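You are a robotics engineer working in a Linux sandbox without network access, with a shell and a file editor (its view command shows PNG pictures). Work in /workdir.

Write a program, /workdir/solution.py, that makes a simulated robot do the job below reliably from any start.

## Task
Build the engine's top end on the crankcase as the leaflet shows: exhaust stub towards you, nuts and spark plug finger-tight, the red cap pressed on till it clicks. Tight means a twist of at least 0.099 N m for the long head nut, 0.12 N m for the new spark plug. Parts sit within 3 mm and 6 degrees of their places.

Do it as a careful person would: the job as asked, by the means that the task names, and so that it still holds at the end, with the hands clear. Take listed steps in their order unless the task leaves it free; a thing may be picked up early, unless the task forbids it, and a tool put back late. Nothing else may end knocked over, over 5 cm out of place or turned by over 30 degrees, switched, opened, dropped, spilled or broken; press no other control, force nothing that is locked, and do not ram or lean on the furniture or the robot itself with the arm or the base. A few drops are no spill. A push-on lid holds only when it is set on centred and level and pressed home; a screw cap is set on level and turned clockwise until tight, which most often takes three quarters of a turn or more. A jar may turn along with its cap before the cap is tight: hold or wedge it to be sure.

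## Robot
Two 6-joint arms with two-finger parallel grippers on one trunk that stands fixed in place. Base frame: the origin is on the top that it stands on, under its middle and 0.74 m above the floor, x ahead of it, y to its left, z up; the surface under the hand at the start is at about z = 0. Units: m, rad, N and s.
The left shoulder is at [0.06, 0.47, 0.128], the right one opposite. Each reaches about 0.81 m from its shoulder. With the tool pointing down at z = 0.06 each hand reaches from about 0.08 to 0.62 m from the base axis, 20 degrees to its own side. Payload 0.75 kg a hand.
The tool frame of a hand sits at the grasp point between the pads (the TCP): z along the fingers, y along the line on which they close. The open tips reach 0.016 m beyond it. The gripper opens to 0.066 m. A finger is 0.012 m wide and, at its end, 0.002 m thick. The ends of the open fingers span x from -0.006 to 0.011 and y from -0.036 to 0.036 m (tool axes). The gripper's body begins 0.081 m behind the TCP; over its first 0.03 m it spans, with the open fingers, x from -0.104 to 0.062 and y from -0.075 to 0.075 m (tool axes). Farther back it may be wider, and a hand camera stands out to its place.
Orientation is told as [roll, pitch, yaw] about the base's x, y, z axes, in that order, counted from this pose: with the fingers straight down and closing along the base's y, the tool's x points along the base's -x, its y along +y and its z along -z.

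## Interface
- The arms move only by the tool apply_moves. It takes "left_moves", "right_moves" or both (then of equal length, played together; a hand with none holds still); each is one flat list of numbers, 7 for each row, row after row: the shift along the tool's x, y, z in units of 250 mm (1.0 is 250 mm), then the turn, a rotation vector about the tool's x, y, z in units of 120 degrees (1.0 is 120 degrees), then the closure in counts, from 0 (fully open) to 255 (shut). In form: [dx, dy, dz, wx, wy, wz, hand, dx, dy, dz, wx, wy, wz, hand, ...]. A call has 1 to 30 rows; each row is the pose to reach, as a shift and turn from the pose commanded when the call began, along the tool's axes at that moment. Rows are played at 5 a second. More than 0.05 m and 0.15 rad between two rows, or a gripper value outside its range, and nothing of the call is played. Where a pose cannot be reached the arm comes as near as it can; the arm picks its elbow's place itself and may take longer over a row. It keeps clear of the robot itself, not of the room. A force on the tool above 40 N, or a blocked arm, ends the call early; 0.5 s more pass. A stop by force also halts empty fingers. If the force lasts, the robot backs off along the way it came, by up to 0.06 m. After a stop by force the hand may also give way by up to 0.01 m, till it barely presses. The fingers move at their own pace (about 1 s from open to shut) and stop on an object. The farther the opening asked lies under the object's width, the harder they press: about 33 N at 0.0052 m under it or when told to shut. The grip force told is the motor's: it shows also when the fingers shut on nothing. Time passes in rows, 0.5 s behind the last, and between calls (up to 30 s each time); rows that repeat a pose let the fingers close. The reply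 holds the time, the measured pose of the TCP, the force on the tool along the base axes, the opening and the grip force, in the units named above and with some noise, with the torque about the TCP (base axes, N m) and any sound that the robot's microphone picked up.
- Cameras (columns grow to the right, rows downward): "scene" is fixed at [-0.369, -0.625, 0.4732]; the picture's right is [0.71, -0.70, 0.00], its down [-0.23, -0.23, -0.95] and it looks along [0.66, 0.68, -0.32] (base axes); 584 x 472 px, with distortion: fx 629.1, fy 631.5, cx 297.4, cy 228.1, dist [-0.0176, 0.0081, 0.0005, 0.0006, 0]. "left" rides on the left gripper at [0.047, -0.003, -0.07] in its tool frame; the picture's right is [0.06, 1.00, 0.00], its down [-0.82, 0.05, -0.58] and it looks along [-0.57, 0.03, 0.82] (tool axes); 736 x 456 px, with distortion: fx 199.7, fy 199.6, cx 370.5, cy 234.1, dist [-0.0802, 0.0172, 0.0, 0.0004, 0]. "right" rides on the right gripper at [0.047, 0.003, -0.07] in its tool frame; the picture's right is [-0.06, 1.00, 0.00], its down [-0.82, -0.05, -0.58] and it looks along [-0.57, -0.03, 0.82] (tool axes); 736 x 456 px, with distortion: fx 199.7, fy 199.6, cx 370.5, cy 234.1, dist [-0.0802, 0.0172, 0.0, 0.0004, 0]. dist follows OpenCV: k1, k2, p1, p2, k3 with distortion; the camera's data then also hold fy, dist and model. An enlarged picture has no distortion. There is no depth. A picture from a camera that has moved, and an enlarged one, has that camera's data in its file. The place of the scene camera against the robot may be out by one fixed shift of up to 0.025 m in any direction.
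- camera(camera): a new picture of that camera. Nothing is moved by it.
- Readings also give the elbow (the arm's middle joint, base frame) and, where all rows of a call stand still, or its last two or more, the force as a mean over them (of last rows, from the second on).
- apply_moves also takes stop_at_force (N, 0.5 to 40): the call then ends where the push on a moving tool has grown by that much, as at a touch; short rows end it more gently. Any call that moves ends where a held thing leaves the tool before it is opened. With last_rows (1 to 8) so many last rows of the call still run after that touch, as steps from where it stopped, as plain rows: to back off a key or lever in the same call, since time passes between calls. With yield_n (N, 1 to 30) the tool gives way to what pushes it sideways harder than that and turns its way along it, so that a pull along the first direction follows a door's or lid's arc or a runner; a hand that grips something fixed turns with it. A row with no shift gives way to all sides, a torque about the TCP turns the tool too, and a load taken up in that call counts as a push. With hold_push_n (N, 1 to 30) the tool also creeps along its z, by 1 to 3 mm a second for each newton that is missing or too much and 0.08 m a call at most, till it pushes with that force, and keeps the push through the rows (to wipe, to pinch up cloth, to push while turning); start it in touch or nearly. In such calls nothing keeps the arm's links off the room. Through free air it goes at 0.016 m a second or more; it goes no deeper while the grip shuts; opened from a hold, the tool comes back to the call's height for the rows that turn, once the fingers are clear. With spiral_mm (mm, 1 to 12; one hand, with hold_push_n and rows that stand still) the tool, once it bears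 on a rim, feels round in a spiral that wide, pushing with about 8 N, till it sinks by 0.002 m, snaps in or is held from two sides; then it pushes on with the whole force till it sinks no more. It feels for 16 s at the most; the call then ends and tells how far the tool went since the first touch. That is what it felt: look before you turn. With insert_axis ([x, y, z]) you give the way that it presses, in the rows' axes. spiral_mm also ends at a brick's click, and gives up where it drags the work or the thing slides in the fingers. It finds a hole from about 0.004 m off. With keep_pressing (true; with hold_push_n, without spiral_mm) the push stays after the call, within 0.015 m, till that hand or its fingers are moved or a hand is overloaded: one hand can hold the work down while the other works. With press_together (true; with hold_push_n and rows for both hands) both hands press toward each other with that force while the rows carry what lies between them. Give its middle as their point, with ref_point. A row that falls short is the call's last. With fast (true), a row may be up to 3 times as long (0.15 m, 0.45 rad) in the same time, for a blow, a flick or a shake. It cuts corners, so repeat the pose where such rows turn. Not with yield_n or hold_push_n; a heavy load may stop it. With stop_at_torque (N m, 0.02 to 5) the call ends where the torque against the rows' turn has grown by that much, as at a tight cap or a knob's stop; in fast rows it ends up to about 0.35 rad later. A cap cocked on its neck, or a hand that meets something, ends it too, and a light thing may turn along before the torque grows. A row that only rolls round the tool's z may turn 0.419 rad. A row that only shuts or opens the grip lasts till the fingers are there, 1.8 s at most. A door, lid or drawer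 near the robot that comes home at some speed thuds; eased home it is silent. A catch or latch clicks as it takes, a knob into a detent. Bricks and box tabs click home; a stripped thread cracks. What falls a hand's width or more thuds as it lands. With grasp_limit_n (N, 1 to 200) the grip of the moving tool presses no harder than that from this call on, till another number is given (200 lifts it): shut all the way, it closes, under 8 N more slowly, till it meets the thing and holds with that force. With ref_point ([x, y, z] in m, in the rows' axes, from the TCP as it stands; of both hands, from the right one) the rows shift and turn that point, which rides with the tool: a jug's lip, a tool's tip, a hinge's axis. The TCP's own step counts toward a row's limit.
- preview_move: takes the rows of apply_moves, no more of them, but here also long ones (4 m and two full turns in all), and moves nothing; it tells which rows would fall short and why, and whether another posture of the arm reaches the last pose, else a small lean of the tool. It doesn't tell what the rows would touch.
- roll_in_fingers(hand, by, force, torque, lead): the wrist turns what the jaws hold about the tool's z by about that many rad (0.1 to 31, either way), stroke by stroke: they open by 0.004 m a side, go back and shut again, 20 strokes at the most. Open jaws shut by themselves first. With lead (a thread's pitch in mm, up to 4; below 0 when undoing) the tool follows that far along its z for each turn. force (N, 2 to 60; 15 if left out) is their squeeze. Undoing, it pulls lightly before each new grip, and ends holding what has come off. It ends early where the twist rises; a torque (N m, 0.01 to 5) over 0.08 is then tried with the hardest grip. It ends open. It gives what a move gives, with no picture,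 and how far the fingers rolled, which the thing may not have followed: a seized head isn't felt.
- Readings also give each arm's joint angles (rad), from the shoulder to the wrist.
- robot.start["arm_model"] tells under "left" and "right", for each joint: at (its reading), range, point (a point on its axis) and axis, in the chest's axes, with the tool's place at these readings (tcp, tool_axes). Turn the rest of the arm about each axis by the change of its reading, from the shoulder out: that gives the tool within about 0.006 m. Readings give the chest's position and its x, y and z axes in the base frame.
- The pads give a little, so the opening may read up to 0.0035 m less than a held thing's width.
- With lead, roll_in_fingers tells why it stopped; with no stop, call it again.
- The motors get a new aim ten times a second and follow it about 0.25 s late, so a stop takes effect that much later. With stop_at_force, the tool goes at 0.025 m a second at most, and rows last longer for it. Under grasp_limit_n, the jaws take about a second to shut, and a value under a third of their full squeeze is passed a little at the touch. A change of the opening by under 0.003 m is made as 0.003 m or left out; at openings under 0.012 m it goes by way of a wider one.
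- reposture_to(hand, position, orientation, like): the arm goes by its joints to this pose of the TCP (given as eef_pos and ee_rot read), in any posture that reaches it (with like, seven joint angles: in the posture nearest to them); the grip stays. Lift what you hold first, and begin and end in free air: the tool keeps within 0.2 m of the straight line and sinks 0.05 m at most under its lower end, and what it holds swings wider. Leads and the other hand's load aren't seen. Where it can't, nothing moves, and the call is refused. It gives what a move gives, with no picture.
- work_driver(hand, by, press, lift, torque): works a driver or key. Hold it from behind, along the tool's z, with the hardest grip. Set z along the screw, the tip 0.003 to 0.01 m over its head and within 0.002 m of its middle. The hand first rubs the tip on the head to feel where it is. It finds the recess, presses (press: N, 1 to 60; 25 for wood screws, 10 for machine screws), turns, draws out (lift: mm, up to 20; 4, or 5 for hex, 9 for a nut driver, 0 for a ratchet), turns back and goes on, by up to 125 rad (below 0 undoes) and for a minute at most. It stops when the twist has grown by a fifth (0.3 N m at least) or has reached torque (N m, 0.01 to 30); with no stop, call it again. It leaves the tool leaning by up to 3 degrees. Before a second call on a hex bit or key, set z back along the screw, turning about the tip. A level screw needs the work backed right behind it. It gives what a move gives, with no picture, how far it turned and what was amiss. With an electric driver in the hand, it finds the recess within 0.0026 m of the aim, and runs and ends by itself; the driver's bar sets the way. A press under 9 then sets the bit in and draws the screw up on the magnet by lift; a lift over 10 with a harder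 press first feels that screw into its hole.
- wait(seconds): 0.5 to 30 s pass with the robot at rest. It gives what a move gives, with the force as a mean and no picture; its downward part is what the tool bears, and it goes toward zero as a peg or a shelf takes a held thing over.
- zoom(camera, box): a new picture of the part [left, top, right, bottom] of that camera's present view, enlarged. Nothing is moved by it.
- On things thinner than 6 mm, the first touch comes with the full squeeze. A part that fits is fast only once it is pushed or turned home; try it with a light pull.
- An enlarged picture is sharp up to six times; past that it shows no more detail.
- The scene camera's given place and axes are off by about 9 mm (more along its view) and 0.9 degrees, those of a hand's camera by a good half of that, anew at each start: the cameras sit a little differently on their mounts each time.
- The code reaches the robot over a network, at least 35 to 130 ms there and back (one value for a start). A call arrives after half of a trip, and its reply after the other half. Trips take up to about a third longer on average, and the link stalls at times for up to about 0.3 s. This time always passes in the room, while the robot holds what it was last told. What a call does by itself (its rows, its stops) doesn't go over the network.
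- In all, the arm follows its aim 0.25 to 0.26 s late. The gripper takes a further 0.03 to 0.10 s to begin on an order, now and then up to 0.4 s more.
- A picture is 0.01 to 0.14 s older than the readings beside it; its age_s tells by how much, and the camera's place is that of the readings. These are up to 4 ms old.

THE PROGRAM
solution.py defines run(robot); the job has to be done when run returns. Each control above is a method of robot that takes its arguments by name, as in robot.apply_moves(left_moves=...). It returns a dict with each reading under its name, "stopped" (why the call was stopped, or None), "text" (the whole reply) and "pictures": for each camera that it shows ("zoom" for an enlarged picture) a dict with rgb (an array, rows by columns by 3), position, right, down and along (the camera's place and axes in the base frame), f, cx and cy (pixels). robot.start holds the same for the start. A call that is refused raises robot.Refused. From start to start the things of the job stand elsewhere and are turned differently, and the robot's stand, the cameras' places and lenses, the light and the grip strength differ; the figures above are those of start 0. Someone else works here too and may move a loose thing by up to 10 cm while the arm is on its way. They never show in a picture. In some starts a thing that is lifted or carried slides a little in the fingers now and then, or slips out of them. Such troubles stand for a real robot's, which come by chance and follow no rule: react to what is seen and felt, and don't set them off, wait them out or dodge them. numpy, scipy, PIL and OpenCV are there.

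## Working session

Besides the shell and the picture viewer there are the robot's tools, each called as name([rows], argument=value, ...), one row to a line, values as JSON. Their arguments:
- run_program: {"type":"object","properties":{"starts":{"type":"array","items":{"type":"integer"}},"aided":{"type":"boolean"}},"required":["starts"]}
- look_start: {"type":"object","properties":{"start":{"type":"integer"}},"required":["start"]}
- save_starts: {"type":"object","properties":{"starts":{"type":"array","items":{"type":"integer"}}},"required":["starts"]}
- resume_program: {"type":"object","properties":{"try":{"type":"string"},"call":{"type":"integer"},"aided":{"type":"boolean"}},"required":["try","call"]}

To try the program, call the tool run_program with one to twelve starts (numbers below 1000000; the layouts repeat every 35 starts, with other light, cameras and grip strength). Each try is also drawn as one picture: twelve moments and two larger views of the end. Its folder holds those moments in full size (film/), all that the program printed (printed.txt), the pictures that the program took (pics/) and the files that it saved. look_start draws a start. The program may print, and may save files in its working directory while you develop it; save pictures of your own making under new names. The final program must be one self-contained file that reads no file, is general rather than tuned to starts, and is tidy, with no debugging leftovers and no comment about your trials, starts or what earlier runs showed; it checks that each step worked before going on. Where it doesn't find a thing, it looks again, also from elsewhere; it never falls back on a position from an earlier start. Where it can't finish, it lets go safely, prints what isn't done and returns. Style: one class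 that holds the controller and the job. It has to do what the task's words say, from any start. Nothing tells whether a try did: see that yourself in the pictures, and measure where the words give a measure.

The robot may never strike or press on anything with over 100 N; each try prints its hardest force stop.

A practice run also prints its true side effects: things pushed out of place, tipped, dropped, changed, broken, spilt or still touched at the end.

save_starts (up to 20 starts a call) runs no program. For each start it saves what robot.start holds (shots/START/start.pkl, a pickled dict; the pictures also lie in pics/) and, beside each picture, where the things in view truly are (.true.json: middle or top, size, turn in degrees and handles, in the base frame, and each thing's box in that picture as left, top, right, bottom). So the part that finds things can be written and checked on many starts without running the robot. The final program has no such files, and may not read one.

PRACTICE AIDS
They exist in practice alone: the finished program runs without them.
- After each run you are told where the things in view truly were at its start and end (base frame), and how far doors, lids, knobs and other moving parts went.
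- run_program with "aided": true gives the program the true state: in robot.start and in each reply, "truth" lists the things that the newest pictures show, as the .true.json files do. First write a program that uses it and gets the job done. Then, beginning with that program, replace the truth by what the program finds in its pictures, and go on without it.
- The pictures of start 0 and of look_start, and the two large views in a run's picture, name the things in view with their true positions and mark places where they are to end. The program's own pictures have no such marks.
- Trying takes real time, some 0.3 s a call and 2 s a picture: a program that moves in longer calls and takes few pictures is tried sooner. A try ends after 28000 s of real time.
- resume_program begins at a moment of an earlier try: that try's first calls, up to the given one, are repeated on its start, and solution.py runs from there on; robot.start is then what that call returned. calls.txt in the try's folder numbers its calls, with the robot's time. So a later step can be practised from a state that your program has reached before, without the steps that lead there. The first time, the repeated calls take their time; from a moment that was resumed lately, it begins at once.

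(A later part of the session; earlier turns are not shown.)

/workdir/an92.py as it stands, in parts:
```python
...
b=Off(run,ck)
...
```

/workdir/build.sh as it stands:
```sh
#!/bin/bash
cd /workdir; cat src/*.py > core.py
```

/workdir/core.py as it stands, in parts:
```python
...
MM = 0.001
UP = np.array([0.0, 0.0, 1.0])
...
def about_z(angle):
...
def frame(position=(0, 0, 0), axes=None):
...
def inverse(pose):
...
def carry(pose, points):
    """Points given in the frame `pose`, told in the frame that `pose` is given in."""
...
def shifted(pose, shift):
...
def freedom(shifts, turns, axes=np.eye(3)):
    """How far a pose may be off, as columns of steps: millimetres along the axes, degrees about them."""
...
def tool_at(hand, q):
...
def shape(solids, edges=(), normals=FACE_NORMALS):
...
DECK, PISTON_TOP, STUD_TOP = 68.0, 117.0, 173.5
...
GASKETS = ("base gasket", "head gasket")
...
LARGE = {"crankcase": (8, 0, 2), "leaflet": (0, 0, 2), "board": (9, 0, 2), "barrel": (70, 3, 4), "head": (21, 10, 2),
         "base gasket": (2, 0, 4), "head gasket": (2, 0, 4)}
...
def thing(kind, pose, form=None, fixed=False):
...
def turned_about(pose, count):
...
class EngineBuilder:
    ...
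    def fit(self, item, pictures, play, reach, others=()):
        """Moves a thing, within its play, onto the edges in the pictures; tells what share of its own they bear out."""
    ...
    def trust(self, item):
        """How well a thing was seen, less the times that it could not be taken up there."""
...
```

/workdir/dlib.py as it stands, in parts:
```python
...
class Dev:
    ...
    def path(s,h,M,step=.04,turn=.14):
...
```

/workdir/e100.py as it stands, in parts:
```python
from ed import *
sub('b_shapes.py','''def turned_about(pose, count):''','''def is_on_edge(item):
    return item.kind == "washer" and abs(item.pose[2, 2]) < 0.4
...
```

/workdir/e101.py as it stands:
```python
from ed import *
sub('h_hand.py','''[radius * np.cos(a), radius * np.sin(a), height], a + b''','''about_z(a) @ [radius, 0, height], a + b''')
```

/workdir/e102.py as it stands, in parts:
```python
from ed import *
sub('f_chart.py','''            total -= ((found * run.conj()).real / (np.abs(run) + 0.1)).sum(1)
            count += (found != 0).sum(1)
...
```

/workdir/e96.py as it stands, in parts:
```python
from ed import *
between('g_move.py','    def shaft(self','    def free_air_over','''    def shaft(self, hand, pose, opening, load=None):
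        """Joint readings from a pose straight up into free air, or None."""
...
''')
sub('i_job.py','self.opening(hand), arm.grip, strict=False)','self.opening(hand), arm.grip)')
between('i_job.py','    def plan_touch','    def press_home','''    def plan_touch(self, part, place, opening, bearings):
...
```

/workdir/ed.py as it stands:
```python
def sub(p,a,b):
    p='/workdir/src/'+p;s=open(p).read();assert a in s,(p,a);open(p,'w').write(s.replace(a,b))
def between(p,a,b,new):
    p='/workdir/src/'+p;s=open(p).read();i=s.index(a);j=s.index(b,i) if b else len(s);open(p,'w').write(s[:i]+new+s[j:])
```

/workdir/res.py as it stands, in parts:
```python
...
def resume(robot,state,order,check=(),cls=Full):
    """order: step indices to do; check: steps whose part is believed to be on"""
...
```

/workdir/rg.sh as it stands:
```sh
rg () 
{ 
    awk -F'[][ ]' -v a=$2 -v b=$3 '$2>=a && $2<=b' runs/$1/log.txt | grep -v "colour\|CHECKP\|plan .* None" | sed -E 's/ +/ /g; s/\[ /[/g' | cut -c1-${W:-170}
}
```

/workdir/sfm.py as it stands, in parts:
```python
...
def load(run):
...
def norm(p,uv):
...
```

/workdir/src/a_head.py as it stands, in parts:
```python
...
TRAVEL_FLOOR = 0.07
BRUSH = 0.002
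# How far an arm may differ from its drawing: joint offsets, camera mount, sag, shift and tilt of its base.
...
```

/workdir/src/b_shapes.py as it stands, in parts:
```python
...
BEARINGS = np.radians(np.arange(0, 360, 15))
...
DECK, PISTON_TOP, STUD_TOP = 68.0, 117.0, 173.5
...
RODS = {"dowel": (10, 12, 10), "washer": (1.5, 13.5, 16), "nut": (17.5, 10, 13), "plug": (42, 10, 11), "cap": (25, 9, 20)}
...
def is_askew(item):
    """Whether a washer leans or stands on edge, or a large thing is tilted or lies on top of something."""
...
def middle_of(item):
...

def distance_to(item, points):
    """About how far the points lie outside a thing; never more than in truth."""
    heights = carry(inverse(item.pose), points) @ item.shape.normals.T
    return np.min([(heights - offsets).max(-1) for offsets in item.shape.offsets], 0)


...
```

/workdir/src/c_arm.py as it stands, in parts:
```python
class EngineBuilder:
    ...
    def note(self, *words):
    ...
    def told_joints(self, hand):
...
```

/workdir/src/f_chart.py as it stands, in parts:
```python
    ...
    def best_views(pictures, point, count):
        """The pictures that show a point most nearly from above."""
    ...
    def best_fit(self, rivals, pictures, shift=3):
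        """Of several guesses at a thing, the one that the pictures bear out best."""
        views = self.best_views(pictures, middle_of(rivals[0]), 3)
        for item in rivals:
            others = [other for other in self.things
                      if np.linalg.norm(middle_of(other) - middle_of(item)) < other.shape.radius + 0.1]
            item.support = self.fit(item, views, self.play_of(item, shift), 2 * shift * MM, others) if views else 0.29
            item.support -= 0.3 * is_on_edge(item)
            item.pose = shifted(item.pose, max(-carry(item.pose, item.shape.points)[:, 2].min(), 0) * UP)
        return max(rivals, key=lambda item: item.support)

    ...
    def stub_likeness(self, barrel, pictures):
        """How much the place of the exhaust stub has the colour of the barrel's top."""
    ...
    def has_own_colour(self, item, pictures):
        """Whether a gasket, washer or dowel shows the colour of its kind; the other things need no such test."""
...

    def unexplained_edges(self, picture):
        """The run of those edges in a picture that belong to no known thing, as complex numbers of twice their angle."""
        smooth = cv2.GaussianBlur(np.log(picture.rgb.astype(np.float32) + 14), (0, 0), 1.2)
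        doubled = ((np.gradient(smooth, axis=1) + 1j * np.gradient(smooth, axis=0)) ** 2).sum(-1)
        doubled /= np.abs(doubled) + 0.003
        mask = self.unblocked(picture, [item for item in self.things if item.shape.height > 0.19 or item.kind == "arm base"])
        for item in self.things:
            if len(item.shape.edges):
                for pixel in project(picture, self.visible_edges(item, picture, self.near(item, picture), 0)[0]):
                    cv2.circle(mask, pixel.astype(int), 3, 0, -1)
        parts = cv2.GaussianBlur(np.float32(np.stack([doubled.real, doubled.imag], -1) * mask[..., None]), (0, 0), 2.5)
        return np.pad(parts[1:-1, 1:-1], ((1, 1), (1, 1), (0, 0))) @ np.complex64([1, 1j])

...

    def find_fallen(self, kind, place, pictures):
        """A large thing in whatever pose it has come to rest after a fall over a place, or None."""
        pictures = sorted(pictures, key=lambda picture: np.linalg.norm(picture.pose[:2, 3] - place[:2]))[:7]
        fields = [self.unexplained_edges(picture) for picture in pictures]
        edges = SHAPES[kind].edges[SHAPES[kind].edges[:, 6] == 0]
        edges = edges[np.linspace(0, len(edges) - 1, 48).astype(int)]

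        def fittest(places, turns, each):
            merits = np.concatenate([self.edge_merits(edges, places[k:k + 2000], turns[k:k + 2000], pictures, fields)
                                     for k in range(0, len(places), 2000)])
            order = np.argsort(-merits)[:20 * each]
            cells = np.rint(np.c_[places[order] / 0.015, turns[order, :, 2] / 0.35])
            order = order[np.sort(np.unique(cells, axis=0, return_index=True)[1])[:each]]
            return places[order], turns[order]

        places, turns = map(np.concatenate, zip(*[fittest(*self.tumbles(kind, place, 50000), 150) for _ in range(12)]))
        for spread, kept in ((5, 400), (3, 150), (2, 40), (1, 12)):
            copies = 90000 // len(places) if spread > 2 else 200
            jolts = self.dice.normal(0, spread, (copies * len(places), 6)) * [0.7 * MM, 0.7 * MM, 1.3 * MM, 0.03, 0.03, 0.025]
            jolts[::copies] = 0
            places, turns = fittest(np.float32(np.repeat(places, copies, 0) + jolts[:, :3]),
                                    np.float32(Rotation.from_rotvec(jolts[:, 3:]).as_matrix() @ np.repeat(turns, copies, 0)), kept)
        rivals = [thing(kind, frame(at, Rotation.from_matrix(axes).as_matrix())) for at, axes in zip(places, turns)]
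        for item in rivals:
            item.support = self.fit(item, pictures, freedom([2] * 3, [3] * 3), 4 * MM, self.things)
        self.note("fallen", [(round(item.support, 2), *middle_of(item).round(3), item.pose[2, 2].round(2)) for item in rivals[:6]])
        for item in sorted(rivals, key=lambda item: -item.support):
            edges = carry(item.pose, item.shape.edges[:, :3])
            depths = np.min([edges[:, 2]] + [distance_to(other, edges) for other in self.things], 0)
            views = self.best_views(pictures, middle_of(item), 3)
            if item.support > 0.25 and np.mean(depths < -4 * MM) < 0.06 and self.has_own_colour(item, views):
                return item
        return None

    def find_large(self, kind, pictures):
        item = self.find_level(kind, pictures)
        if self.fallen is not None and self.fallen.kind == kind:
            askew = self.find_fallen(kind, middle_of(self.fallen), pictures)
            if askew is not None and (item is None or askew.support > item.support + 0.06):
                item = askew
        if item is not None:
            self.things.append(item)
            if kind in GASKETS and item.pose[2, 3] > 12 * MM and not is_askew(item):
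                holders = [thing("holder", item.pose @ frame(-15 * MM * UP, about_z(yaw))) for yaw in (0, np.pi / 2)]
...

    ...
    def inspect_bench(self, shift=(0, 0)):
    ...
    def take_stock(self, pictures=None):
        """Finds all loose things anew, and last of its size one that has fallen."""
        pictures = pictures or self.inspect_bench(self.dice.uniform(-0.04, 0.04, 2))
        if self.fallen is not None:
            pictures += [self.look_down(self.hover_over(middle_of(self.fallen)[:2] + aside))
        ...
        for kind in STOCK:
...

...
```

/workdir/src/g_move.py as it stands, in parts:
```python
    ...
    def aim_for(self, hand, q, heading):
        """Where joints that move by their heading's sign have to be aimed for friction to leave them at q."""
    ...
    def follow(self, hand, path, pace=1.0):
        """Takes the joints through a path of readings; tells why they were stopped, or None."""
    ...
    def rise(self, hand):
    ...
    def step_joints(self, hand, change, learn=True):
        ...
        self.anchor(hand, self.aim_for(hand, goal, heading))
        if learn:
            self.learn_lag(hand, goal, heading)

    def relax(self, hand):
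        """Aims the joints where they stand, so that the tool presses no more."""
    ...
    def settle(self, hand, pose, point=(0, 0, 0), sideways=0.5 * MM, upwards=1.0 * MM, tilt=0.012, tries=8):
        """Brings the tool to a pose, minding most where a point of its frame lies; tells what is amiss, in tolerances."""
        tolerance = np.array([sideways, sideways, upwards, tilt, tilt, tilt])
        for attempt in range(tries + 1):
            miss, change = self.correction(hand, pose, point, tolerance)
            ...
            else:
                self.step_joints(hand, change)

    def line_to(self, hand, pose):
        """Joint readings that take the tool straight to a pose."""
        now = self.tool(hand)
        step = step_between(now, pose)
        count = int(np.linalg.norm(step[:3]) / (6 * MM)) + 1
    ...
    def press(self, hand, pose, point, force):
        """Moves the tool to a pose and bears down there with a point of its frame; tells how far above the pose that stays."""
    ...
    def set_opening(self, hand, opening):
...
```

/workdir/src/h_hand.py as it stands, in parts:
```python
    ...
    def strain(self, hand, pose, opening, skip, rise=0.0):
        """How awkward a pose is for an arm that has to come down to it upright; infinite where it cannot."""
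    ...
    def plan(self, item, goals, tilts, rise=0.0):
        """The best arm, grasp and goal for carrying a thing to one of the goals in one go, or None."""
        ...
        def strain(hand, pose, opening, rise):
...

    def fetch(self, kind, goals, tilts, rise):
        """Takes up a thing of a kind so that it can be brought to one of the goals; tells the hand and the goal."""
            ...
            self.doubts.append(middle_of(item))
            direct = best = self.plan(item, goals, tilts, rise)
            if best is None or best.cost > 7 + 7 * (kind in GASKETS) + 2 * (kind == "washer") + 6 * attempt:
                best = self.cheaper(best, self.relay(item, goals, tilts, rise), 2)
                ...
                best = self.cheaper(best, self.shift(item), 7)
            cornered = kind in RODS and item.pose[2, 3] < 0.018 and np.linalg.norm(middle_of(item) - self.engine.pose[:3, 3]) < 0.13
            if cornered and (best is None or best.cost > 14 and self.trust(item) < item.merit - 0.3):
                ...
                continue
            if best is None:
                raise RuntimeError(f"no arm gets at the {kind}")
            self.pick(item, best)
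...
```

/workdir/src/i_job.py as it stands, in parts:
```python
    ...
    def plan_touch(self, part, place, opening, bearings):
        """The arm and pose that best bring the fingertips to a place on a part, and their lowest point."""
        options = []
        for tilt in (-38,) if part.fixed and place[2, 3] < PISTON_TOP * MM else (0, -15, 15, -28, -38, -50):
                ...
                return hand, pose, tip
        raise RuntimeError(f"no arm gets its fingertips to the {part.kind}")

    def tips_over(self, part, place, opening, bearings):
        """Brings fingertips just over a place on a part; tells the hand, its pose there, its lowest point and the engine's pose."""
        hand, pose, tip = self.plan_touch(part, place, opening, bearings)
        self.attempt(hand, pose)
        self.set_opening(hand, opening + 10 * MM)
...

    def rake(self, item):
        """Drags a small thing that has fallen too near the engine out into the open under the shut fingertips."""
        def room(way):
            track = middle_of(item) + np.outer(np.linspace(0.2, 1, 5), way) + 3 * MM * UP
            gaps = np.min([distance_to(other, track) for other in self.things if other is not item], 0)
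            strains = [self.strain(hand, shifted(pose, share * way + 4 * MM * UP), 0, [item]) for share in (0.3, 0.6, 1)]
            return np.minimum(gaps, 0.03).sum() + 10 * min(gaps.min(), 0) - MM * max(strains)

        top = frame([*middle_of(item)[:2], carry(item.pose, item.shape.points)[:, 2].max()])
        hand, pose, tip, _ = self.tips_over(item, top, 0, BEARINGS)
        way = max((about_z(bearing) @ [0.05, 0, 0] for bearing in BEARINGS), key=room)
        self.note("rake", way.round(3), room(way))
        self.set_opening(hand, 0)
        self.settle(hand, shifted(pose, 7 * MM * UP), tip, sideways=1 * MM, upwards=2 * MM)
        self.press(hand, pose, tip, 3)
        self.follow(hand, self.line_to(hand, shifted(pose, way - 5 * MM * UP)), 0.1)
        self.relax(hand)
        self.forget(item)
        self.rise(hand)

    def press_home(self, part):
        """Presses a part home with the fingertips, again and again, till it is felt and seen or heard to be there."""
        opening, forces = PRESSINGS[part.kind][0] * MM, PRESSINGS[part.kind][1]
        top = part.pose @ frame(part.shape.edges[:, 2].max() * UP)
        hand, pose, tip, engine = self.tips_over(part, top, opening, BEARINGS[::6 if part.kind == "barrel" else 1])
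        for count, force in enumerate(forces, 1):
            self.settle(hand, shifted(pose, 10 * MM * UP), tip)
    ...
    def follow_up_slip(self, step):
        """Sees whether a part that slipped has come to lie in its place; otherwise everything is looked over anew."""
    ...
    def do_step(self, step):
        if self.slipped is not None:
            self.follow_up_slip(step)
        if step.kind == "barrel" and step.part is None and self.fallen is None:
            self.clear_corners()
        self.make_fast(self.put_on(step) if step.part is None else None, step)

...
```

View /workdir/v/a.png

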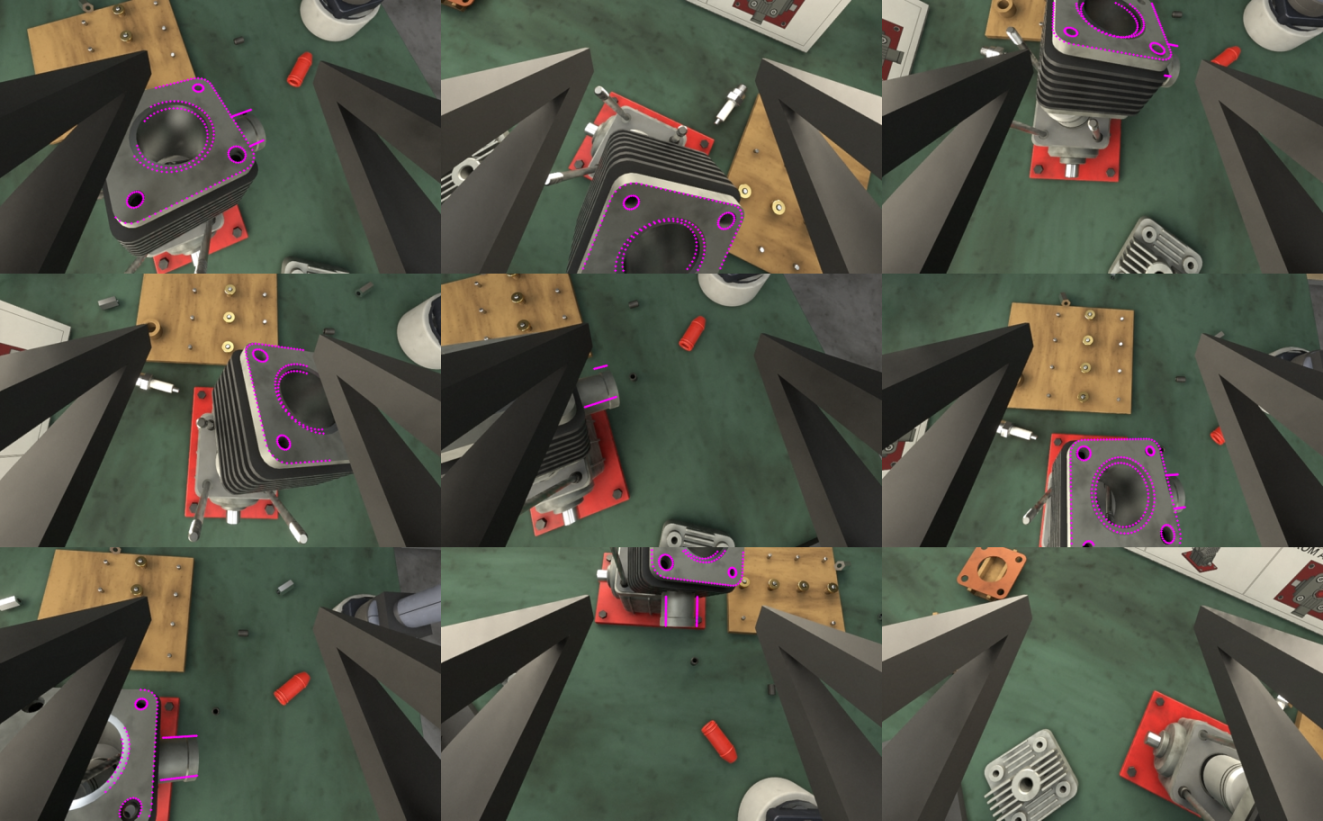

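```bash
cd /workdir && cat > e103.py <<'EOF'
from ed import *
sub('f_chart.py','''        for item in rivals:
            item.support = self.fit(item, pictures, freedom([2] * 3, [3] * 3), 4 * MM, self.things)
''','''        for item in rivals:
            self.fit(item, pictures, freedom([2] * 3, [3] * 3), 4 * MM, self.things)
            item.support = self.borne_out(item, pictures)
''')
sub('f_chart.py','''            if item.support > 0.25 and np.mean(depths < -4 * MM) < 0.06 and self.has_own_colour(item, views):
                return item
''','''            if item.support > 0.3 and np.mean(depths < -4 * MM) < 0.06 and self.has_own_colour(item, views):
                if kind == "barrel":
                    item.pose = max((thing(kind, pose) for pose in turned_about(item.pose, 4)),
                                    key=lambda rival: self.borne_out(rival, pictures) + self.stub_likeness(rival, pictures)).pose
                return item
''')
sub('f_chart.py','''    def find_fallen(self''','''    def borne_out(self, item, pictures):
        """How well the three best views bear out a thing, where each of them may be a little off by itself."""
        views = self.best_views(pictures, carry(item.pose, item.shape.edges[:, :3].mean(0)), 3)
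        return sum(self.fit(thing(item.kind, item.pose), [view], freedom([1] * 3, [1.5] * 3), 3 * MM, self.things)
                   for view in views) / max(len(views), 2)

    def find_fallen(self''')
sub('f_chart.py','askew.support > item.support + 0.06','askew.support > self.borne_out(item, pictures) + 0.06')
EOF
PYTHONPATH=. python e103.py && ./build.sh && (python an99.py 6 516 > v/o1.txt & python an99.py 3 start > v/o2.txt; wait; cat v/o1.txt v/o2.txt | cut -c1-200)
```

```text
516 barrel [0.247, 0.135, 0.138] None -> (0.55, array([0.254, 0.138, 0.135]), 28.0, 3.0) 16 [0.29, 0.55, 0.52, 0.55, 0.22, 0.27]
516 barrel [0.247, 0.135, 0.138] None -> (0.55, array([0.254, 0.138, 0.135]), 28.0, 3.0) 15 [0.55, 0.55, 0.31, 0.25, 0.3, 0.29]
516 barrel [0.247, 0.135, 0.138] None -> (0.52, array([0.254, 0.138, 0.135]), 28.0, 3.0) 16 [0.52, 0.52, 0.52, 0.2, 0.19, 0.24]
516 barrel [0.247, 0.135, 0.138] None -> (0.35, array([0.266, 0.134, 0.152]), 74.0, 50.0) 15 [0.22, 0.35, 0.18, 0.33, 0.2, 0.31]
516 barrel [0.247, 0.135, 0.138] None -> (0.55, array([0.254, 0.138, 0.135]), 28.0, 3.0) 16 [0.55, 0.55, 0.52, 0.52, 0.31, 0.52]
516 barrel [0.247, 0.135, 0.138] None -> (0.55, array([0.254, 0.138, 0.135]), 28.0, 3.0) 16 [0.55, 0.55, 0.55, 0.55, 0.27, 0.33]
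034_start156:145 head [0.095, 0.125, 0.015] 0 -> (0.62, array([0.1  , 0.125, 0.015]), 1.0, -115.0) 16 [0.62, 0.62, 0.62, 0.62, 0.62, 0.46]
034_start156:145 head [0.095, 0.125, 0.015] 0 -> (0.62, array([0.1  , 0.125, 0.015]), 1.0, -115.0) 15 [0.61, 0.62, 0.62, 0.62, 0.62]
034_start156:145 head [0.095, 0.125, 0.015] 0 -> (0.62, array([0.1  , 0.125, 0.015]), 1.0, -115.0) 14 [0.62, 0.62, 0.61, 0.62]
035_start179:154 head [0.254, 0.258, 0.015] 0 -> (0.62, array([0.253, 0.261, 0.015]), 1.0, 1.0) 15 [0.62, 0.61, 0.37, 0.4, 0.4]
035_start179:154 head [0.254, 0.258, 0.015] 0 -> (0.62, array([0.253, 0.261, 0.014]), 2.0, 1.0) 15 [0.62, 0.52, 0.36, 0.47, 0.39]
035_start179:154 head [0.254, 0.258, 0.015] 0 -> (0.62, array([0.253, 0.261, 0.015]), 1.0, 1.0) 16 [0.62, 0.52, 0.45, 0.42, 0.4, 0.51]
036_start232:143 head gasket [0.36, 0.324, 0.016] 0 -> (0.67, array([0.363, 0.319, 0.017]), 0.0, -63.0) 12 [0.67, 0.67, 0.67, 0.67, 0.67]
036_start232:143 head gasket [0.36, 0.324, 0.016] 0 -> (0.67, array([0.363, 0.319, 0.017]), 0.0, -153.0) 10 [0.67, 0.67, 0.67, 0.67]
036_start232:143 head gasket [0.36, 0.324, 0.016] 0 -> (0.67, array([0.363, 0.319, 0.017]), 1.0, 27.0) 10 [0.67, 0.67, 0.67, 0.67]
```

```bash
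cd /workdir && cp src/f_chart.py backup/f_chart_pre104.py && cat > e104.py <<'EOF'
from ed import *
sub('f_chart.py','def unexplained_edges(self, picture):','def unexplained_edges(self, picture, blur):')
sub('f_chart.py','''mask[..., None]), (0, 0), 2.5)''','''mask[..., None]), (0, 0), blur)''')
sub('f_chart.py','''        fields = [self.unexplained_edges(picture) for picture in pictures]
''','''        coarse, fine = ([self.unexplained_edges(picture, blur) for picture in pictures] for blur in (BLUR, 2.5))
''')
sub('f_chart.py','def fittest(places, turns, each):','def fittest(places, turns, each, fields):')
sub('f_chart.py','''50000), 150) for''','''50000), 150, coarse) for''')
sub('f_chart.py','''np.repeat(turns, copies, 0)), kept)''','''np.repeat(turns, copies, 0)), kept,
                                    coarse if spread > 3 else fine)''')
EOF
PYTHONPATH=. python e104.py && sed -i 's/^BRUSH = 0.002/BRUSH = 0.002\nBLUR = float(__import__("os").environ.get("BLUR", 2.5))/' src/a_head.py && ./build.sh && (BLUR=5 python an99.py 10 516 > v/o1.txt & BLUR=2.5 python an99.py 10 516 > v/o2.txt; wait; cat v/o1.txt; echo; cat v/o2.txt) | cut -c42-200
```

```text
(0.52, array([0.254, 0.138, 0.135]), 28.0, 3.0) 18 [0.52, 0.52, 0.32, 0.37, 0.24, 0.29]
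(0.52, array([0.254, 0.138, 0.135]), 28.0, 3.0) 16 [0.3, 0.3, 0.19, 0.33, 0.21, 0.34]
(0.52, array([0.254, 0.138, 0.135]), 28.0, 3.0) 17 [0.52, 0.52, 0.27, 0.32, 0.52, 0.25]
(0.55, array([0.254, 0.138, 0.135]), 28.0, 3.0) 16 [0.55, 0.55, 0.29, 0.29, 0.3, 0.17]
(0.46, array([0.269, 0.158, 0.184]), 77.0, -87.0) 16 [0.29, 0.32, 0.17, 0.31, 0.29, 0.33]
(0.56, array([0.256, 0.139, 0.138]), 30.0, 2.0) 16 [0.55, 0.55, 0.55, 0.32, 0.56, 0.33]
(0.35, array([0.264, 0.128, 0.142]), 75.0, 64.0) 16 [0.32, 0.2, 0.33, 0.34, 0.33, 0.33]
(0.53, array([0.264, 0.133, 0.156]), 77.0, 48.0) 15 [0.32, 0.33, 0.32, 0.31, 0.53, 0.2]
(0.52, array([0.254, 0.138, 0.135]), 28.0, 3.0) 14 [0.52, 0.17, 0.52, 0.25, 0.18, 0.25]
(0.55, array([0.254, 0.138, 0.135]), 28.0, 3.0) 14 [0.55, 0.55, 0.31, 0.55, 0.19, 0.2]

(0.55, array([0.254, 0.138, 0.135]), 28.0, 3.0) 17 [0.29, 0.55, 0.52, 0.55, 0.22, 0.27]
(0.55, array([0.254, 0.138, 0.135]), 28.0, 3.0) 16 [0.55, 0.55, 0.31, 0.25, 0.3, 0.29]
(0.52, array([0.254, 0.138, 0.135]), 28.0, 3.0) 16 [0.52, 0.52, 0.52, 0.2, 0.19, 0.24]
(0.35, array([0.266, 0.134, 0.152]), 74.0, 50.0) 16 [0.22, 0.35, 0.18, 0.33, 0.2, 0.31]
(0.55, array([0.254, 0.138, 0.135]), 28.0, 3.0) 17 [0.55, 0.55, 0.52, 0.52, 0.31, 0.52]
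(0.55, array([0.254, 0.138, 0.135]), 28.0, 3.0) 17 [0.55, 0.55, 0.55, 0.55, 0.27, 0.33]
(0.55, array([0.254, 0.138, 0.135]), 28.0, 3.0) 18 [0.33, 0.33, 0.3, 0.52, 0.2, 0.55]
(0.49, array([0.266, 0.127, 0.153]), 78.0, 69.0) 15 [0.33, 0.33, 0.35, 0.15, 0.35, 0.27]
(0.55, array([0.254, 0.138, 0.135]), 28.0, 3.0) 14 [0.55, 0.55, 0.55, 0.55, 0.2, 0.17]
(0.55, array([0.254, 0.138, 0.135]), 28.0, 3.0) 14 [0.55, 0.24, 0.55, 0.55, 0.24, 0.55]
```

```bash
cd /workdir && cp backup/f_chart_pre104.py src/f_chart.py && sed -i '/^BLUR = /d' src/a_head.py && cat > e105.py <<'EOF'
from ed import *
sub('f_chart.py','''            order = np.argsort(-merits)[:20 * each]
''','''            order = np.argsort(-merits * (kind in GASKETS or turns[:, 2, 2] > 0.6))[:20 * each]
''')
sub('f_chart.py','if item.support > 0.3 and np.mean(depths','if item.support > 0.36 and np.mean(depths')
EOF
PYTHONPATH=. python e105.py && ./build.sh && python an99.py 12 516 | cut -c42-200
```

```text
(0.56, array([0.256, 0.139, 0.137]), 29.0, 2.0) 16 [0.55, 0.55, 0.55, 0.52, 0.52, 0.55]
(0.55, array([0.254, 0.138, 0.135]), 28.0, 3.0) 17 [0.33, 0.36, 0.33, 0.55, 0.31, 0.33]
(0.54, array([0.256, 0.139, 0.137]), 30.0, 2.0) 16 [0.52, 0.52, 0.52, 0.52, 0.54, 0.52]
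(0.56, array([0.256, 0.139, 0.137]), 29.0, 2.0) 17 [0.52, 0.56, 0.3, 0.55, 0.33, 0.22]
(0.55, array([0.254, 0.138, 0.135]), 28.0, 3.0) 16 [0.55, 0.55, 0.33, 0.33, 0.52, 0.31]
(0.56, array([0.256, 0.138, 0.136]), 29.0, 2.0) 16 [0.55, 0.56, 0.55, 0.55, 0.56, 0.55]
(0.55, array([0.254, 0.138, 0.135]), 28.0, 3.0) 16 [0.55, 0.33, 0.36, 0.33, 0.51, 0.35]
None 14 [0.33, 0.33, 0.33, 0.31, 0.34, 0.31]
(0.55, array([0.254, 0.138, 0.135]), 28.0, 3.0) 15 [0.55, 0.55, 0.55, 0.54, 0.52, 0.53]
(0.56, array([0.256, 0.138, 0.136]), 29.0, 2.0) 16 [0.55, 0.55, 0.55, 0.55, 0.55, 0.56]
(0.55, array([0.254, 0.138, 0.135]), 28.0, 3.0) 16 [0.33, 0.33, 0.36, 0.33, 0.52, 0.55]
(0.55, array([0.254, 0.138, 0.135]), 28.0, 3.0) 16 [0.32, 0.33, 0.33, 0.55, 0.55, 0.55]
```

```bash
cd /workdir && cat > e106.py <<'EOF'
from ed import *
sub('f_chart.py','''        pictures = pictures or self.inspect_bench(self.dice.uniform(-0.04, 0.04, 2))
''','''        if self.fallen is not None and self.fallen.kind in LARGE:
            self.things.append(thing(self.fallen.kind, shifted(self.engine.pose, STUD_TOP * MM * UP)))
        pictures = pictures or self.inspect_bench(self.dice.uniform(-0.04, 0.04, 2))
''')
sub('f_chart.py','''"""Finds all loose things anew, and last of its size one that has fallen."""''','''"""Finds all loose things anew, and last of its size one that has fallen, which till then may lie on the studs."""''')
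sub('i_job.py','''            self.follow_up_slip(step)
''','''            self.follow_up_slip(step)
        elif self.fallen is not None and self.fallen.kind in LARGE:
            self.take_stock()
''')
EOF
PYTHONPATH=. python e106.py && ./build.sh; source rg.sh; for a in "046_start241 664 664" "046_start241 693 693" "046_start241 721 721" "046_start241 831 831" "047_start235 612 612"; do W=130 rg $a | grep "plan" | head -1; done; python an92.py 046_start241 t13 666 684 right | cut -c1-170 | tail -12; R=046 python ms.py 4 0.5 241:43,45,46,101,47,50,53,157; cp v/a.png v/b.png; R=047 python ms.py 4 0.5 235:37,39,40,97;  python - <<'EOF'
import cv2,numpy as np
a=cv2.imread('/workdir/v/a.png');b=cv2.imread('/workdir/v/b.png');cv2.imwrite('/workdir/v/a.png',np.r_[b,a])
EOF
```

```text
[664 p43] plan washer ('right', 35.83, 744, array([1.08, 0.39, 1.2 , -0.01, 1.54, 2.67]), array([1.06, 0.71, 0.63, -0.01, 1.79, 2.
[693 p47] plan washer ('left', 48.92, 744, array([-0.79, 0.61, 1.5 , -0.72, 1.11, -1.23]), array([-0.91, 0.27, 1.5 , -0.48, 0.9 , 
[721 p51] plan washer ('right', 38.76, 744, array([1.08, 0.39, 1.2 , -0.01, 1.54, 2.67]), array([1.06, 0.71, 0.63, -0.01, 1.79, 2.
[831 p98] plan washer ('left', 32.31, 816, array([-1.12, 0.58, 0.93, -0.14, 1.39, -2.67]), array([-1. , 0.46, 1.09, -0.17, 1.35, -
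[612 p37] plan washer ('left', 30.55, 768, array([-1.24, 0.35, 1.3 , 0.23, 1.71, -2.49]), array([-1.02, 0.12, 1.59, -0.07, 1.21, 0
676 reposture_to 0 q [ 1.08  0.37  1.2  -0.02  1.54  2.67] p [281. -56. 188.] z [ 0.02  0.02 -1.  ] F [3.3, 8.1, 6.0] [-0.04, -0.01, 0.01] gap [-0.   4.9]
     stopped (right hand): the force on the tool passed its limit at 40 N (the readings are from after the stop); the commanded pose is now the measured one r_force: 0.4 
677 reposture_to 0 q [ 1.08  0.36  1.2  -0.01  1.54  2.67] p [281. -56. 190.] z [ 0.02  0.03 -1.  ] F [3.9, 8.6, 5.6] [-0.02, -0.02, 0.01] gap [1.3 4.4]
     stopped (right hand): the force on the tool passed its limit at 40 N (the readings are from after the stop); the commanded pose is now the measured one ht_finger_for
678 reposture_to 0 q [ 1.08  0.36  1.21 -0.01  1.53  2.67] p [281. -56. 189.] z [ 0.02  0.03 -1.  ] F [3.1, 5.7, 4.5] [-0.04, 0.01, 0.0] gap [0.2 4.4]
     stopped (right hand): the force on the tool passed its limit at 40 N (the readings are from after the stop); the commanded pose is now the measured one ight_finger_f
679 reposture_to 0 q [ 1.08  0.36  1.21 -0.01  1.53  2.67] p [280. -56. 189.] z [ 0.02  0.03 -1.  ] F [-1.9, -12.4, 20.1] [0.23, 0.3, 0.16] gap [0.2 4.3]
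680 reposture_to 0 q [ 1.08  0.36  1.21 -0.01  1.53  2.68] p [281. -56. 189.] z [ 0.02  0.03 -1.  ] F [2.5, -3.1, 26.0] [0.02, 0.43, 0.1] gap [0.2 4.6]
681 reposture_to 0 q [ 1.08  0.36  1.21 -0.01  1.53  2.68] p [281. -56. 189.] z [ 0.02  0.03 -1.  ] F [3.4, -3.1, 26.6] [0.02, 0.51, 0.07] gap [0.2 4.6]
682 apply_moves 5 q [ 1.08  0.35  1.21 -0.01  1.52  2.68] p [281. -56. 190.] z [ 0.02  0.04 -1.  ] F [4.9, 8.5, 6.6] [-0.32, 0.12, 0.01] gap [1.5 4.5]
     stopped in row 5 (right hand): the force on the tool passed its limit at 40 N (the readings are from after the stop); the commanded pose is now the measured one  1.5
684 apply_moves 1 q [ 1.08  0.35  1.21 -0.01  1.53  2.68] p [280. -57. 190.] z [ 0.02  0.04 -1.  ] F [-4.5, -8.1, -5.9] [0.28, -0.14, -0.01] gap [5.3 8.7]
```

View /workdir/v/a.png

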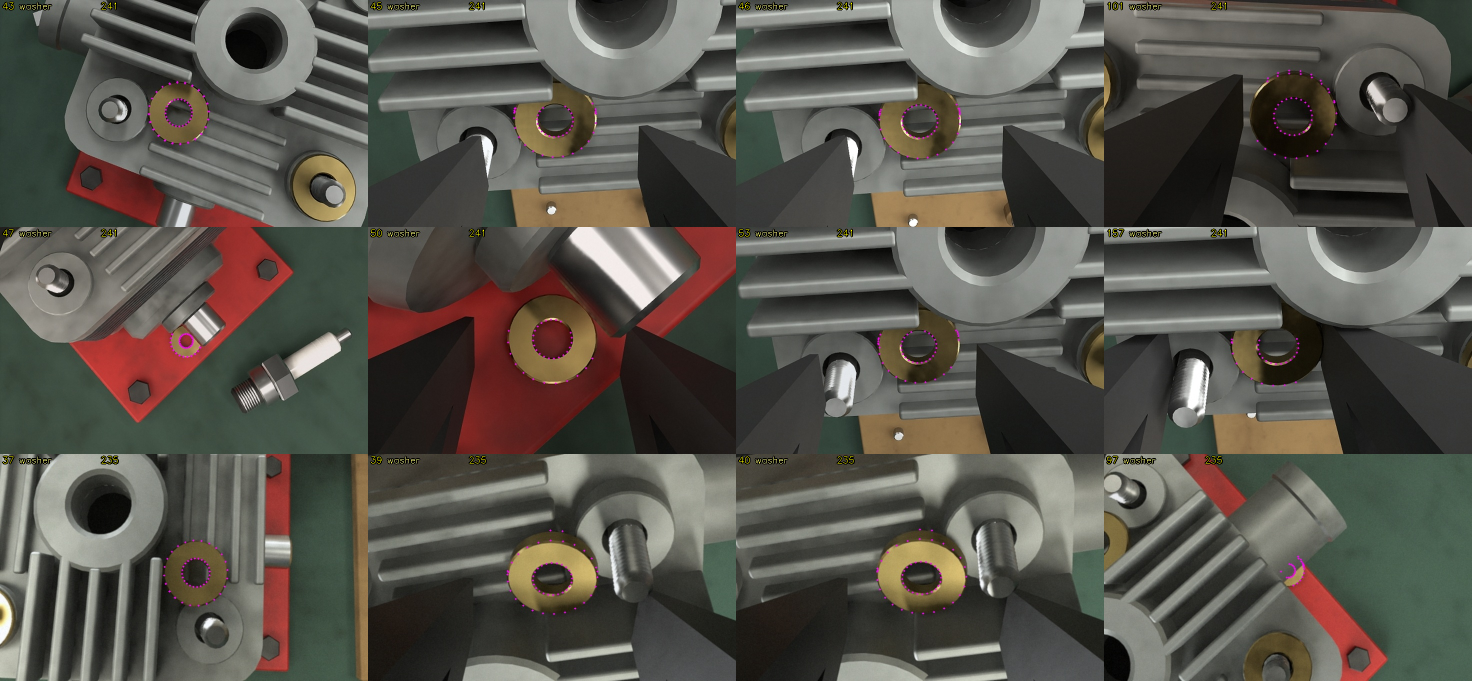

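```bash
cd /workdir && sed -n '/def order/,/def picture/p' src/c_arm.py | head -90; for d in runs/044* runs/036*; do grep -c "reposture_to.*stopped" $d/calls_full.txt | tr '\n' ' '; done
```

```text
    def order(self, control, **arguments):
        self.reading = control(**arguments)
        self.heard += str(self.reading.get("heard") or "")

    def play(self, hand, path, **options):
        """Plays joint readings as rows; tells why the arm was stopped, or None."""
        arm = self.arms[hand]
        poses = [tool_at(hand, q) for q in path]
        for first in range(0, len(poses), 30):
            rows = []
            for pose in poses[first:first + 30]:
                step = inverse(arm.aim) @ pose
                rows += [*step[:3, 3] / 0.25, *turn_of(step[:3, :3]) / np.radians(120), arm.closure]
            self.order(self.robot.apply_moves, **{hand + "_moves": [float(v) for v in rows]}, **options)
            arm.aim = pose
            if self.reading["stopped"]:
                arm.aim = tool_at(hand, self.aim_for(hand, self.told_joints(hand), 0))
                self.note("stopped", hand, self.reading["stopped"])
                return self.reading["stopped"]
            if "out of reach" in self.reading["text"]:
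                self.note("OUT OF REACH", path[-1])
                self.anchor(hand, self.aim_for(hand, self.told_joints(hand), 0))
                return "out of reach"
        return None

    def anchor(self, hand, q):
        """Sends an arm to joint readings in absolute terms, so that its commanded pose is known again."""
        pose = tool_at(hand, q)
        like = np.insert(q * self.joint_signs(hand), 2, 0.0)
        angles = Rotation.from_matrix(pose[:3, :3] @ POINT_DOWN).as_euler("xyz")
        self.order(self.robot.reposture_to, hand=hand, position=pose[:3, 3].tolist(), orientation=angles.tolist(),
                   like=like.tolist())
        self.arms[hand].aim = pose

    def rows_along(self, hand, corners, pace=1.0):
        """Joint readings from the present aim through the corners, spaced so that each makes one row."""
        last = joints_at(hand, self.arms[hand].aim)
        rows = []
        for corner in corners:
            count = 1
            while True:
                leg = [last + (corner - last) * k / count for k in range(count + 1)]
                poses = [tool_at(hand, q) for q in leg]
                steps = np.array([step_between(a, b) for a, b in zip(poses, poses[1:])])
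                excess = max(np.linalg.norm(steps[:, :3], axis=1).max() / 0.046,
                             np.linalg.norm(steps[:, 3:], axis=1).max() / 0.14,
                             np.abs(corner - last).max() / count / 0.2) / pace
                if excess <= 1:
                    break
                count = max(count + 1, int(count * excess))
            rows += leg[1:]
            last = corner
        return rows

    # ---- pictures ----

    @staticmethod
    def lens_of(shot):
        height, width = np.shape(shot["rgb"])[:2]
        return dict(fx=shot["f"], fy=shot.get("fy", shot["f"]), cx=shot["cx"], cy=shot["cy"], dist=shot.get("dist"),
                    size=np.array([width, height]))

    def picture(self, hand, box=None):
0 0 0 0 0 0 0 0 1 0 0 0 1 0 1 0 0 0 0 0 
```

```bash
cd /workdir && python - <<'EOF'
import pickle
for c in pickle.load(open('runs/046_start241/calls.pkl','rb')):
    if c['n'] in (675,676,677): print(c['n'],c['name'],repr(c['reply'].get('stopped'))[:150])
EOF
cat > e107.py <<'EOF'
from ed import *
sub('c_arm.py','''                   like=like.tolist())
        self.arms[hand].aim = pose
''','''                   like=like.tolist())
        self.arms[hand].aim = self.resting_aim(hand) if self.reading["stopped"] else pose
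''')
sub('c_arm.py','''                arm.aim = tool_at(hand, self.aim_for(hand, self.told_joints(hand), 0))
''','''                arm.aim = self.resting_aim(hand)
''')
sub('c_arm.py','''    def play(self''','''    def resting_aim(self, hand):
        """The commanded pose of an arm that has been stopped."""
        return tool_at(hand, self.aim_for(hand, self.told_joints(hand), 0))

    def play(self''')
sub('g_move.py','''        if learn:
            self.learn_lag''','''        if learn and not self.reading["stopped"]:
            self.learn_lag''')
sub('g_move.py','''        tolerance = np.array([sideways, sideways, upwards, tilt, tilt, tilt])
''','''        tolerance, stops = np.array([sideways, sideways, upwards, tilt, tilt, tilt]), 0
''')
sub('g_move.py','''                self.step_joints(hand, change)

''','''                self.step_joints(hand, change)
            stops += bool(self.reading["stopped"])
            if stops == 2:
                raise RuntimeError(f"the {hand} hand is blocked")

''')
between('i_job.py','    def rake(self, item):','    def press_home','''    def rake(self, item):
        """Drags a cornered small thing under the shut fingertips into the open or, on the head, to midway between two studs."""
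        def room(way):
            track = middle + np.outer(np.linspace(0.2, 1, 5), way) + 3 * MM * UP
            gaps = np.min([distance_to(other, track) for other in self.things if other is not item], 0)
            strains = [self.strain(hand, shifted(pose, share * way + 4 * MM * UP), 0, [item]) for share in (0.3, 0.6, 1)]
            return np.minimum(gaps, 0.03).sum() + 10 * min(gaps.min(), 0) - MM * max(strains)

        middle = middle_of(item)
        top = frame([*middle[:2], carry(item.pose, item.shape.points)[:, 2].max()])
        hand, pose, tip, _ = self.tips_over(item, top, 0, BEARINGS)
        if middle[2] > DECK * MM:
            side = np.sign(carry(inverse(self.engine.pose), middle)[1])
            way = (carry(self.engine.pose, [0, side * 0.03, 0]) - middle) * [1, 1, 0]
        else:
            way = max((about_z(bearing) @ [0.05, 0, 0] for bearing in BEARINGS), key=room)
        self.note("rake", way.round(3), room(way))
        self.set_opening(hand, 0)
        self.settle(hand, shifted(pose, 7 * MM * UP), tip, sideways=1 * MM, upwards=2 * MM)
        self.press(hand, pose, tip, 3)
        self.follow(hand, self.line_to(hand, shifted(pose, way - 5 * MM * UP)), 0.1)
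        self.relax(hand)
        item.pose = shifted(item.pose, way)
        self.rise(hand)

''')
sub('h_hand.py','''            direct = best = self.plan(item, goals, tilts, rise)
''','''            direct = best = self.plan(item, goals, tilts, rise)
''')
between('h_hand.py','            cornered = kind in RODS','            if best is None:\n                raise','''            if self.needs_raking(item, np.inf if best is None else best.cost):
                self.rake(item)
                continue
''')
sub('h_hand.py','''    def fetch(self''','''    def needs_raking(self, item, cost):
        """Whether a small thing lies so close to the engine, or a washer so on it, that a grasp at this cost would fail."""
        flat = item.kind == "washer" and not is_askew(item)
        near = np.linalg.norm((item.pose - self.engine.pose)[:2, 3]) < 0.13 and (flat or item.pose[2, 3] < 0.018)
        limit = 14 if self.trust(item) < item.merit - 0.3 else 26 if flat else 999
        return item.kind in RODS and near and cost > limit and self.plan_touch(item, crown_of(item), 0, BEARINGS) is not None

    def fetch(self''')
sub('i_job.py','''        top = frame([*middle[:2], carry(item.pose, item.shape.points)[:, 2].max()])
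        hand, pose, tip, _ = self.tips_over(item, top, 0, BEARINGS)''','''        hand, pose, tip, _ = self.tips_over(item, crown_of(item), 0, BEARINGS)''')
sub('b_shapes.py','''def distance_to(item''','''def crown_of(item):
    """A level frame on top of a thing, over its middle."""
    return frame([*middle_of(item)[:2], carry(item.pose, item.shape.points)[:, 2].max()])


def distance_to(item''')
sub('i_job.py','''and their lowest point."""
        options = []''','''and their lowest point; or None."""
        options = []''')
sub('i_job.py','''        raise RuntimeError(f"no arm gets its fingertips to the {part.kind}")
''','''        return None
''')
sub('i_job.py','''        hand, pose, tip = self.plan_touch(part, place, opening, bearings)
''','''        touch = self.plan_touch(part, place, opening, bearings)
        if touch is None:
            raise RuntimeError(f"no arm gets its fingertips to the {part.kind}")
        hand, pose, tip = touch
''')
EOF
PYTHONPATH=. python e107.py && ./build.sh && python strip.py && sed -n '/def needs_raking/,/def shut_in/p' src/h_hand.py; cat > solution.py <<'EOF'
import sys, os, re
sys.path.insert(0, '/workdir')
from res import resume
def run(robot):
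    S=int(re.search(r'start(\d+)',os.getcwd()).group(1))
    resume(robot,'/workdir/runs/036_start%d/state_t10.pkl'%S,(8,9,10,11))
EOF
```

```text
675 reposture_to None
676 reposture_to 'stopped (right hand): the force on the tool passed its limit at 40 N (the readings are from after the stop); the commanded pose is now the measured o
677 reposture_to 'stopped (right hand): the force on the tool passed its limit at 40 N (the readings are from after the stop); the commanded pose is now the measured o
lines 2427 longest 132 classes ['EngineBuilder']
unknown set()
unknown attrs set()
    def needs_raking(self, item, cost):
        """Whether a small thing lies so close to the engine, or a washer so on it, that a grasp at this cost would fail."""
        flat = item.kind == "washer" and not is_askew(item)
        near = np.linalg.norm((item.pose - self.engine.pose)[:2, 3]) < 0.13 and (flat or item.pose[2, 3] < 0.018)
        limit = 14 if self.trust(item) < item.merit - 0.3 else 26 if flat else 999
        return item.kind in RODS and near and cost > limit and self.plan_touch(item, crown_of(item), 0, BEARINGS) is not None

    def fetch(self, kind, goals, tilts, rise):
        """Takes up a thing of a kind so that it can be brought to one of the goals; tells the hand and the goal."""
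        for attempt in range(4):
            item = self.locate(kind)
            self.doubts.append(middle_of(item))
            direct = best = self.plan(item, goals, tilts, rise)
            if best is None or best.cost > 7 + 7 * (kind in GASKETS) + 2 * (kind == "washer") + 6 * attempt:
                best = self.cheaper(best, self.relay(item, goals, tilts, rise), 2)
            if kind in RODS and not is_askew(item) and (best is None or best.cost > 14 + 6 * attempt):
                best = self.cheaper(best, self.shift(item), 7)
            if self.needs_raking(item, np.inf if best is None else best.cost):
                self.rake(item)
                continue
            if best is None:
                raise RuntimeError(f"no arm gets at the {kind}")
            self.pick(item, best)
            self.doubts.pop()
            if best is direct:
                return direct.hand, direct.goal
            self.set_down(best.hand, best.goal)
        raise RuntimeError(f"the {kind} could not be brought within reach")

    def shut_in(self, item):
```

resume_program(try="040_start241", call=658, aided=true)

```text
start 241: the program ran to its end; ended at 1936 s after 405 calls; force stops 13, the hardest at 52 N; side effects: none; picture: runs/049_start241/film.png
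truly, at the start (base frame, m): grey base gasket middle [0.153, 0.296, 0.016], turned -60.0 degrees; copper head gasket middle [0.411, 0.297, 0.016], turned -88.0 degrees; black cylinder barrel middle [0.174, 0.162, 0.035], turned 0.0 degrees; finned cylinder head middle [0.424, 0.079, 0.015], turned 33.0 degrees; hollow dowel middle [0.241, -0.103, 0.015], turned 109.0 degrees; thick washer middle [0.325, -0.167, 0.021], turned -89.0 degrees; hollow dowel middle [0.14, -0.05, 0.007], turned 5.0 degrees; thick washer middle [0.326, -0.211, 0.021], turned -89.0 degrees; hollow dowel middle [0.466, -0.346, 0.007], turned -128.0 degrees; thick washer middle [0.327, -0.255, 0.021], turned -89.0 degrees; hollow dowel middle [0.473, -0.049, 0.007], turned 171.0 degrees; thick washer middle [0.328, -0.299, 0.021], turned -89.0 degrees; long head nut middle [0.201, -0.025, 0.007], turned 124.0 degrees; long head nut middle [0.277, -0.237, 0.016], turned 176.0 degrees; long head nut middle [0.409, -0.038, 0.007], turned 55.0 degrees; long head nut middle [0.107, -0.269, 0.007], turned 102.0 degrees
truly, at the end (base frame, m): grey base gasket middle [0.295, -0.03, 0.069], turned 179.0 degrees; copper head gasket middle [0.295, -0.029, 0.14], turned 0.0 degrees; black cylinder barrel middle [0.28, -0.03, 0.105], turned -90.0 degrees; finned cylinder head middle [0.295, -0.029, 0.156], turned 90.0 degrees; hollow dowel middle [0.267, -0.002, 0.14], turned 79.0 degrees; thick washer middle [0.306, 0.035, 0.01], turned -2.0 degrees; hollow dowel middle [0.323, -0.058, 0.069], turned -165.0 degrees; thick washer middle [0.293, -0.058, 0.16], turned -99.0 degrees; hollow dowel middle [0.323, -0.058, 0.139], turned -24.0 degrees; thick washer middle [0.323, -0.058, 0.161], turned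 -23.0 degrees; thick washer middle [0.267, -0.002, 0.161], turned 24.0 degrees; long head nut middle [0.201, -0.025, 0.007], turned 124.0 degrees; long head nut middle [0.277, -0.237, 0.016], turned 153.0 degrees; long head nut middle [0.409, -0.038, 0.007], turned 55.0 degrees; long head nut middle [0.107, -0.269, 0.007], turned 102.0 degrees; new spark plug middle [0.274, 0.082, 0.01], turned 77.0 degrees
Trying again: the left hand is blocked.
Trying again: the left hand is blocked.
Trying again: the left hand is blocked.
Trying again: the left arm was stopped on its way.
Trying again: the left arm was stopped on its way.
Trying again: the left hand is blocked.
Trying again: the left arm was stopped on its way.
CRASH
```

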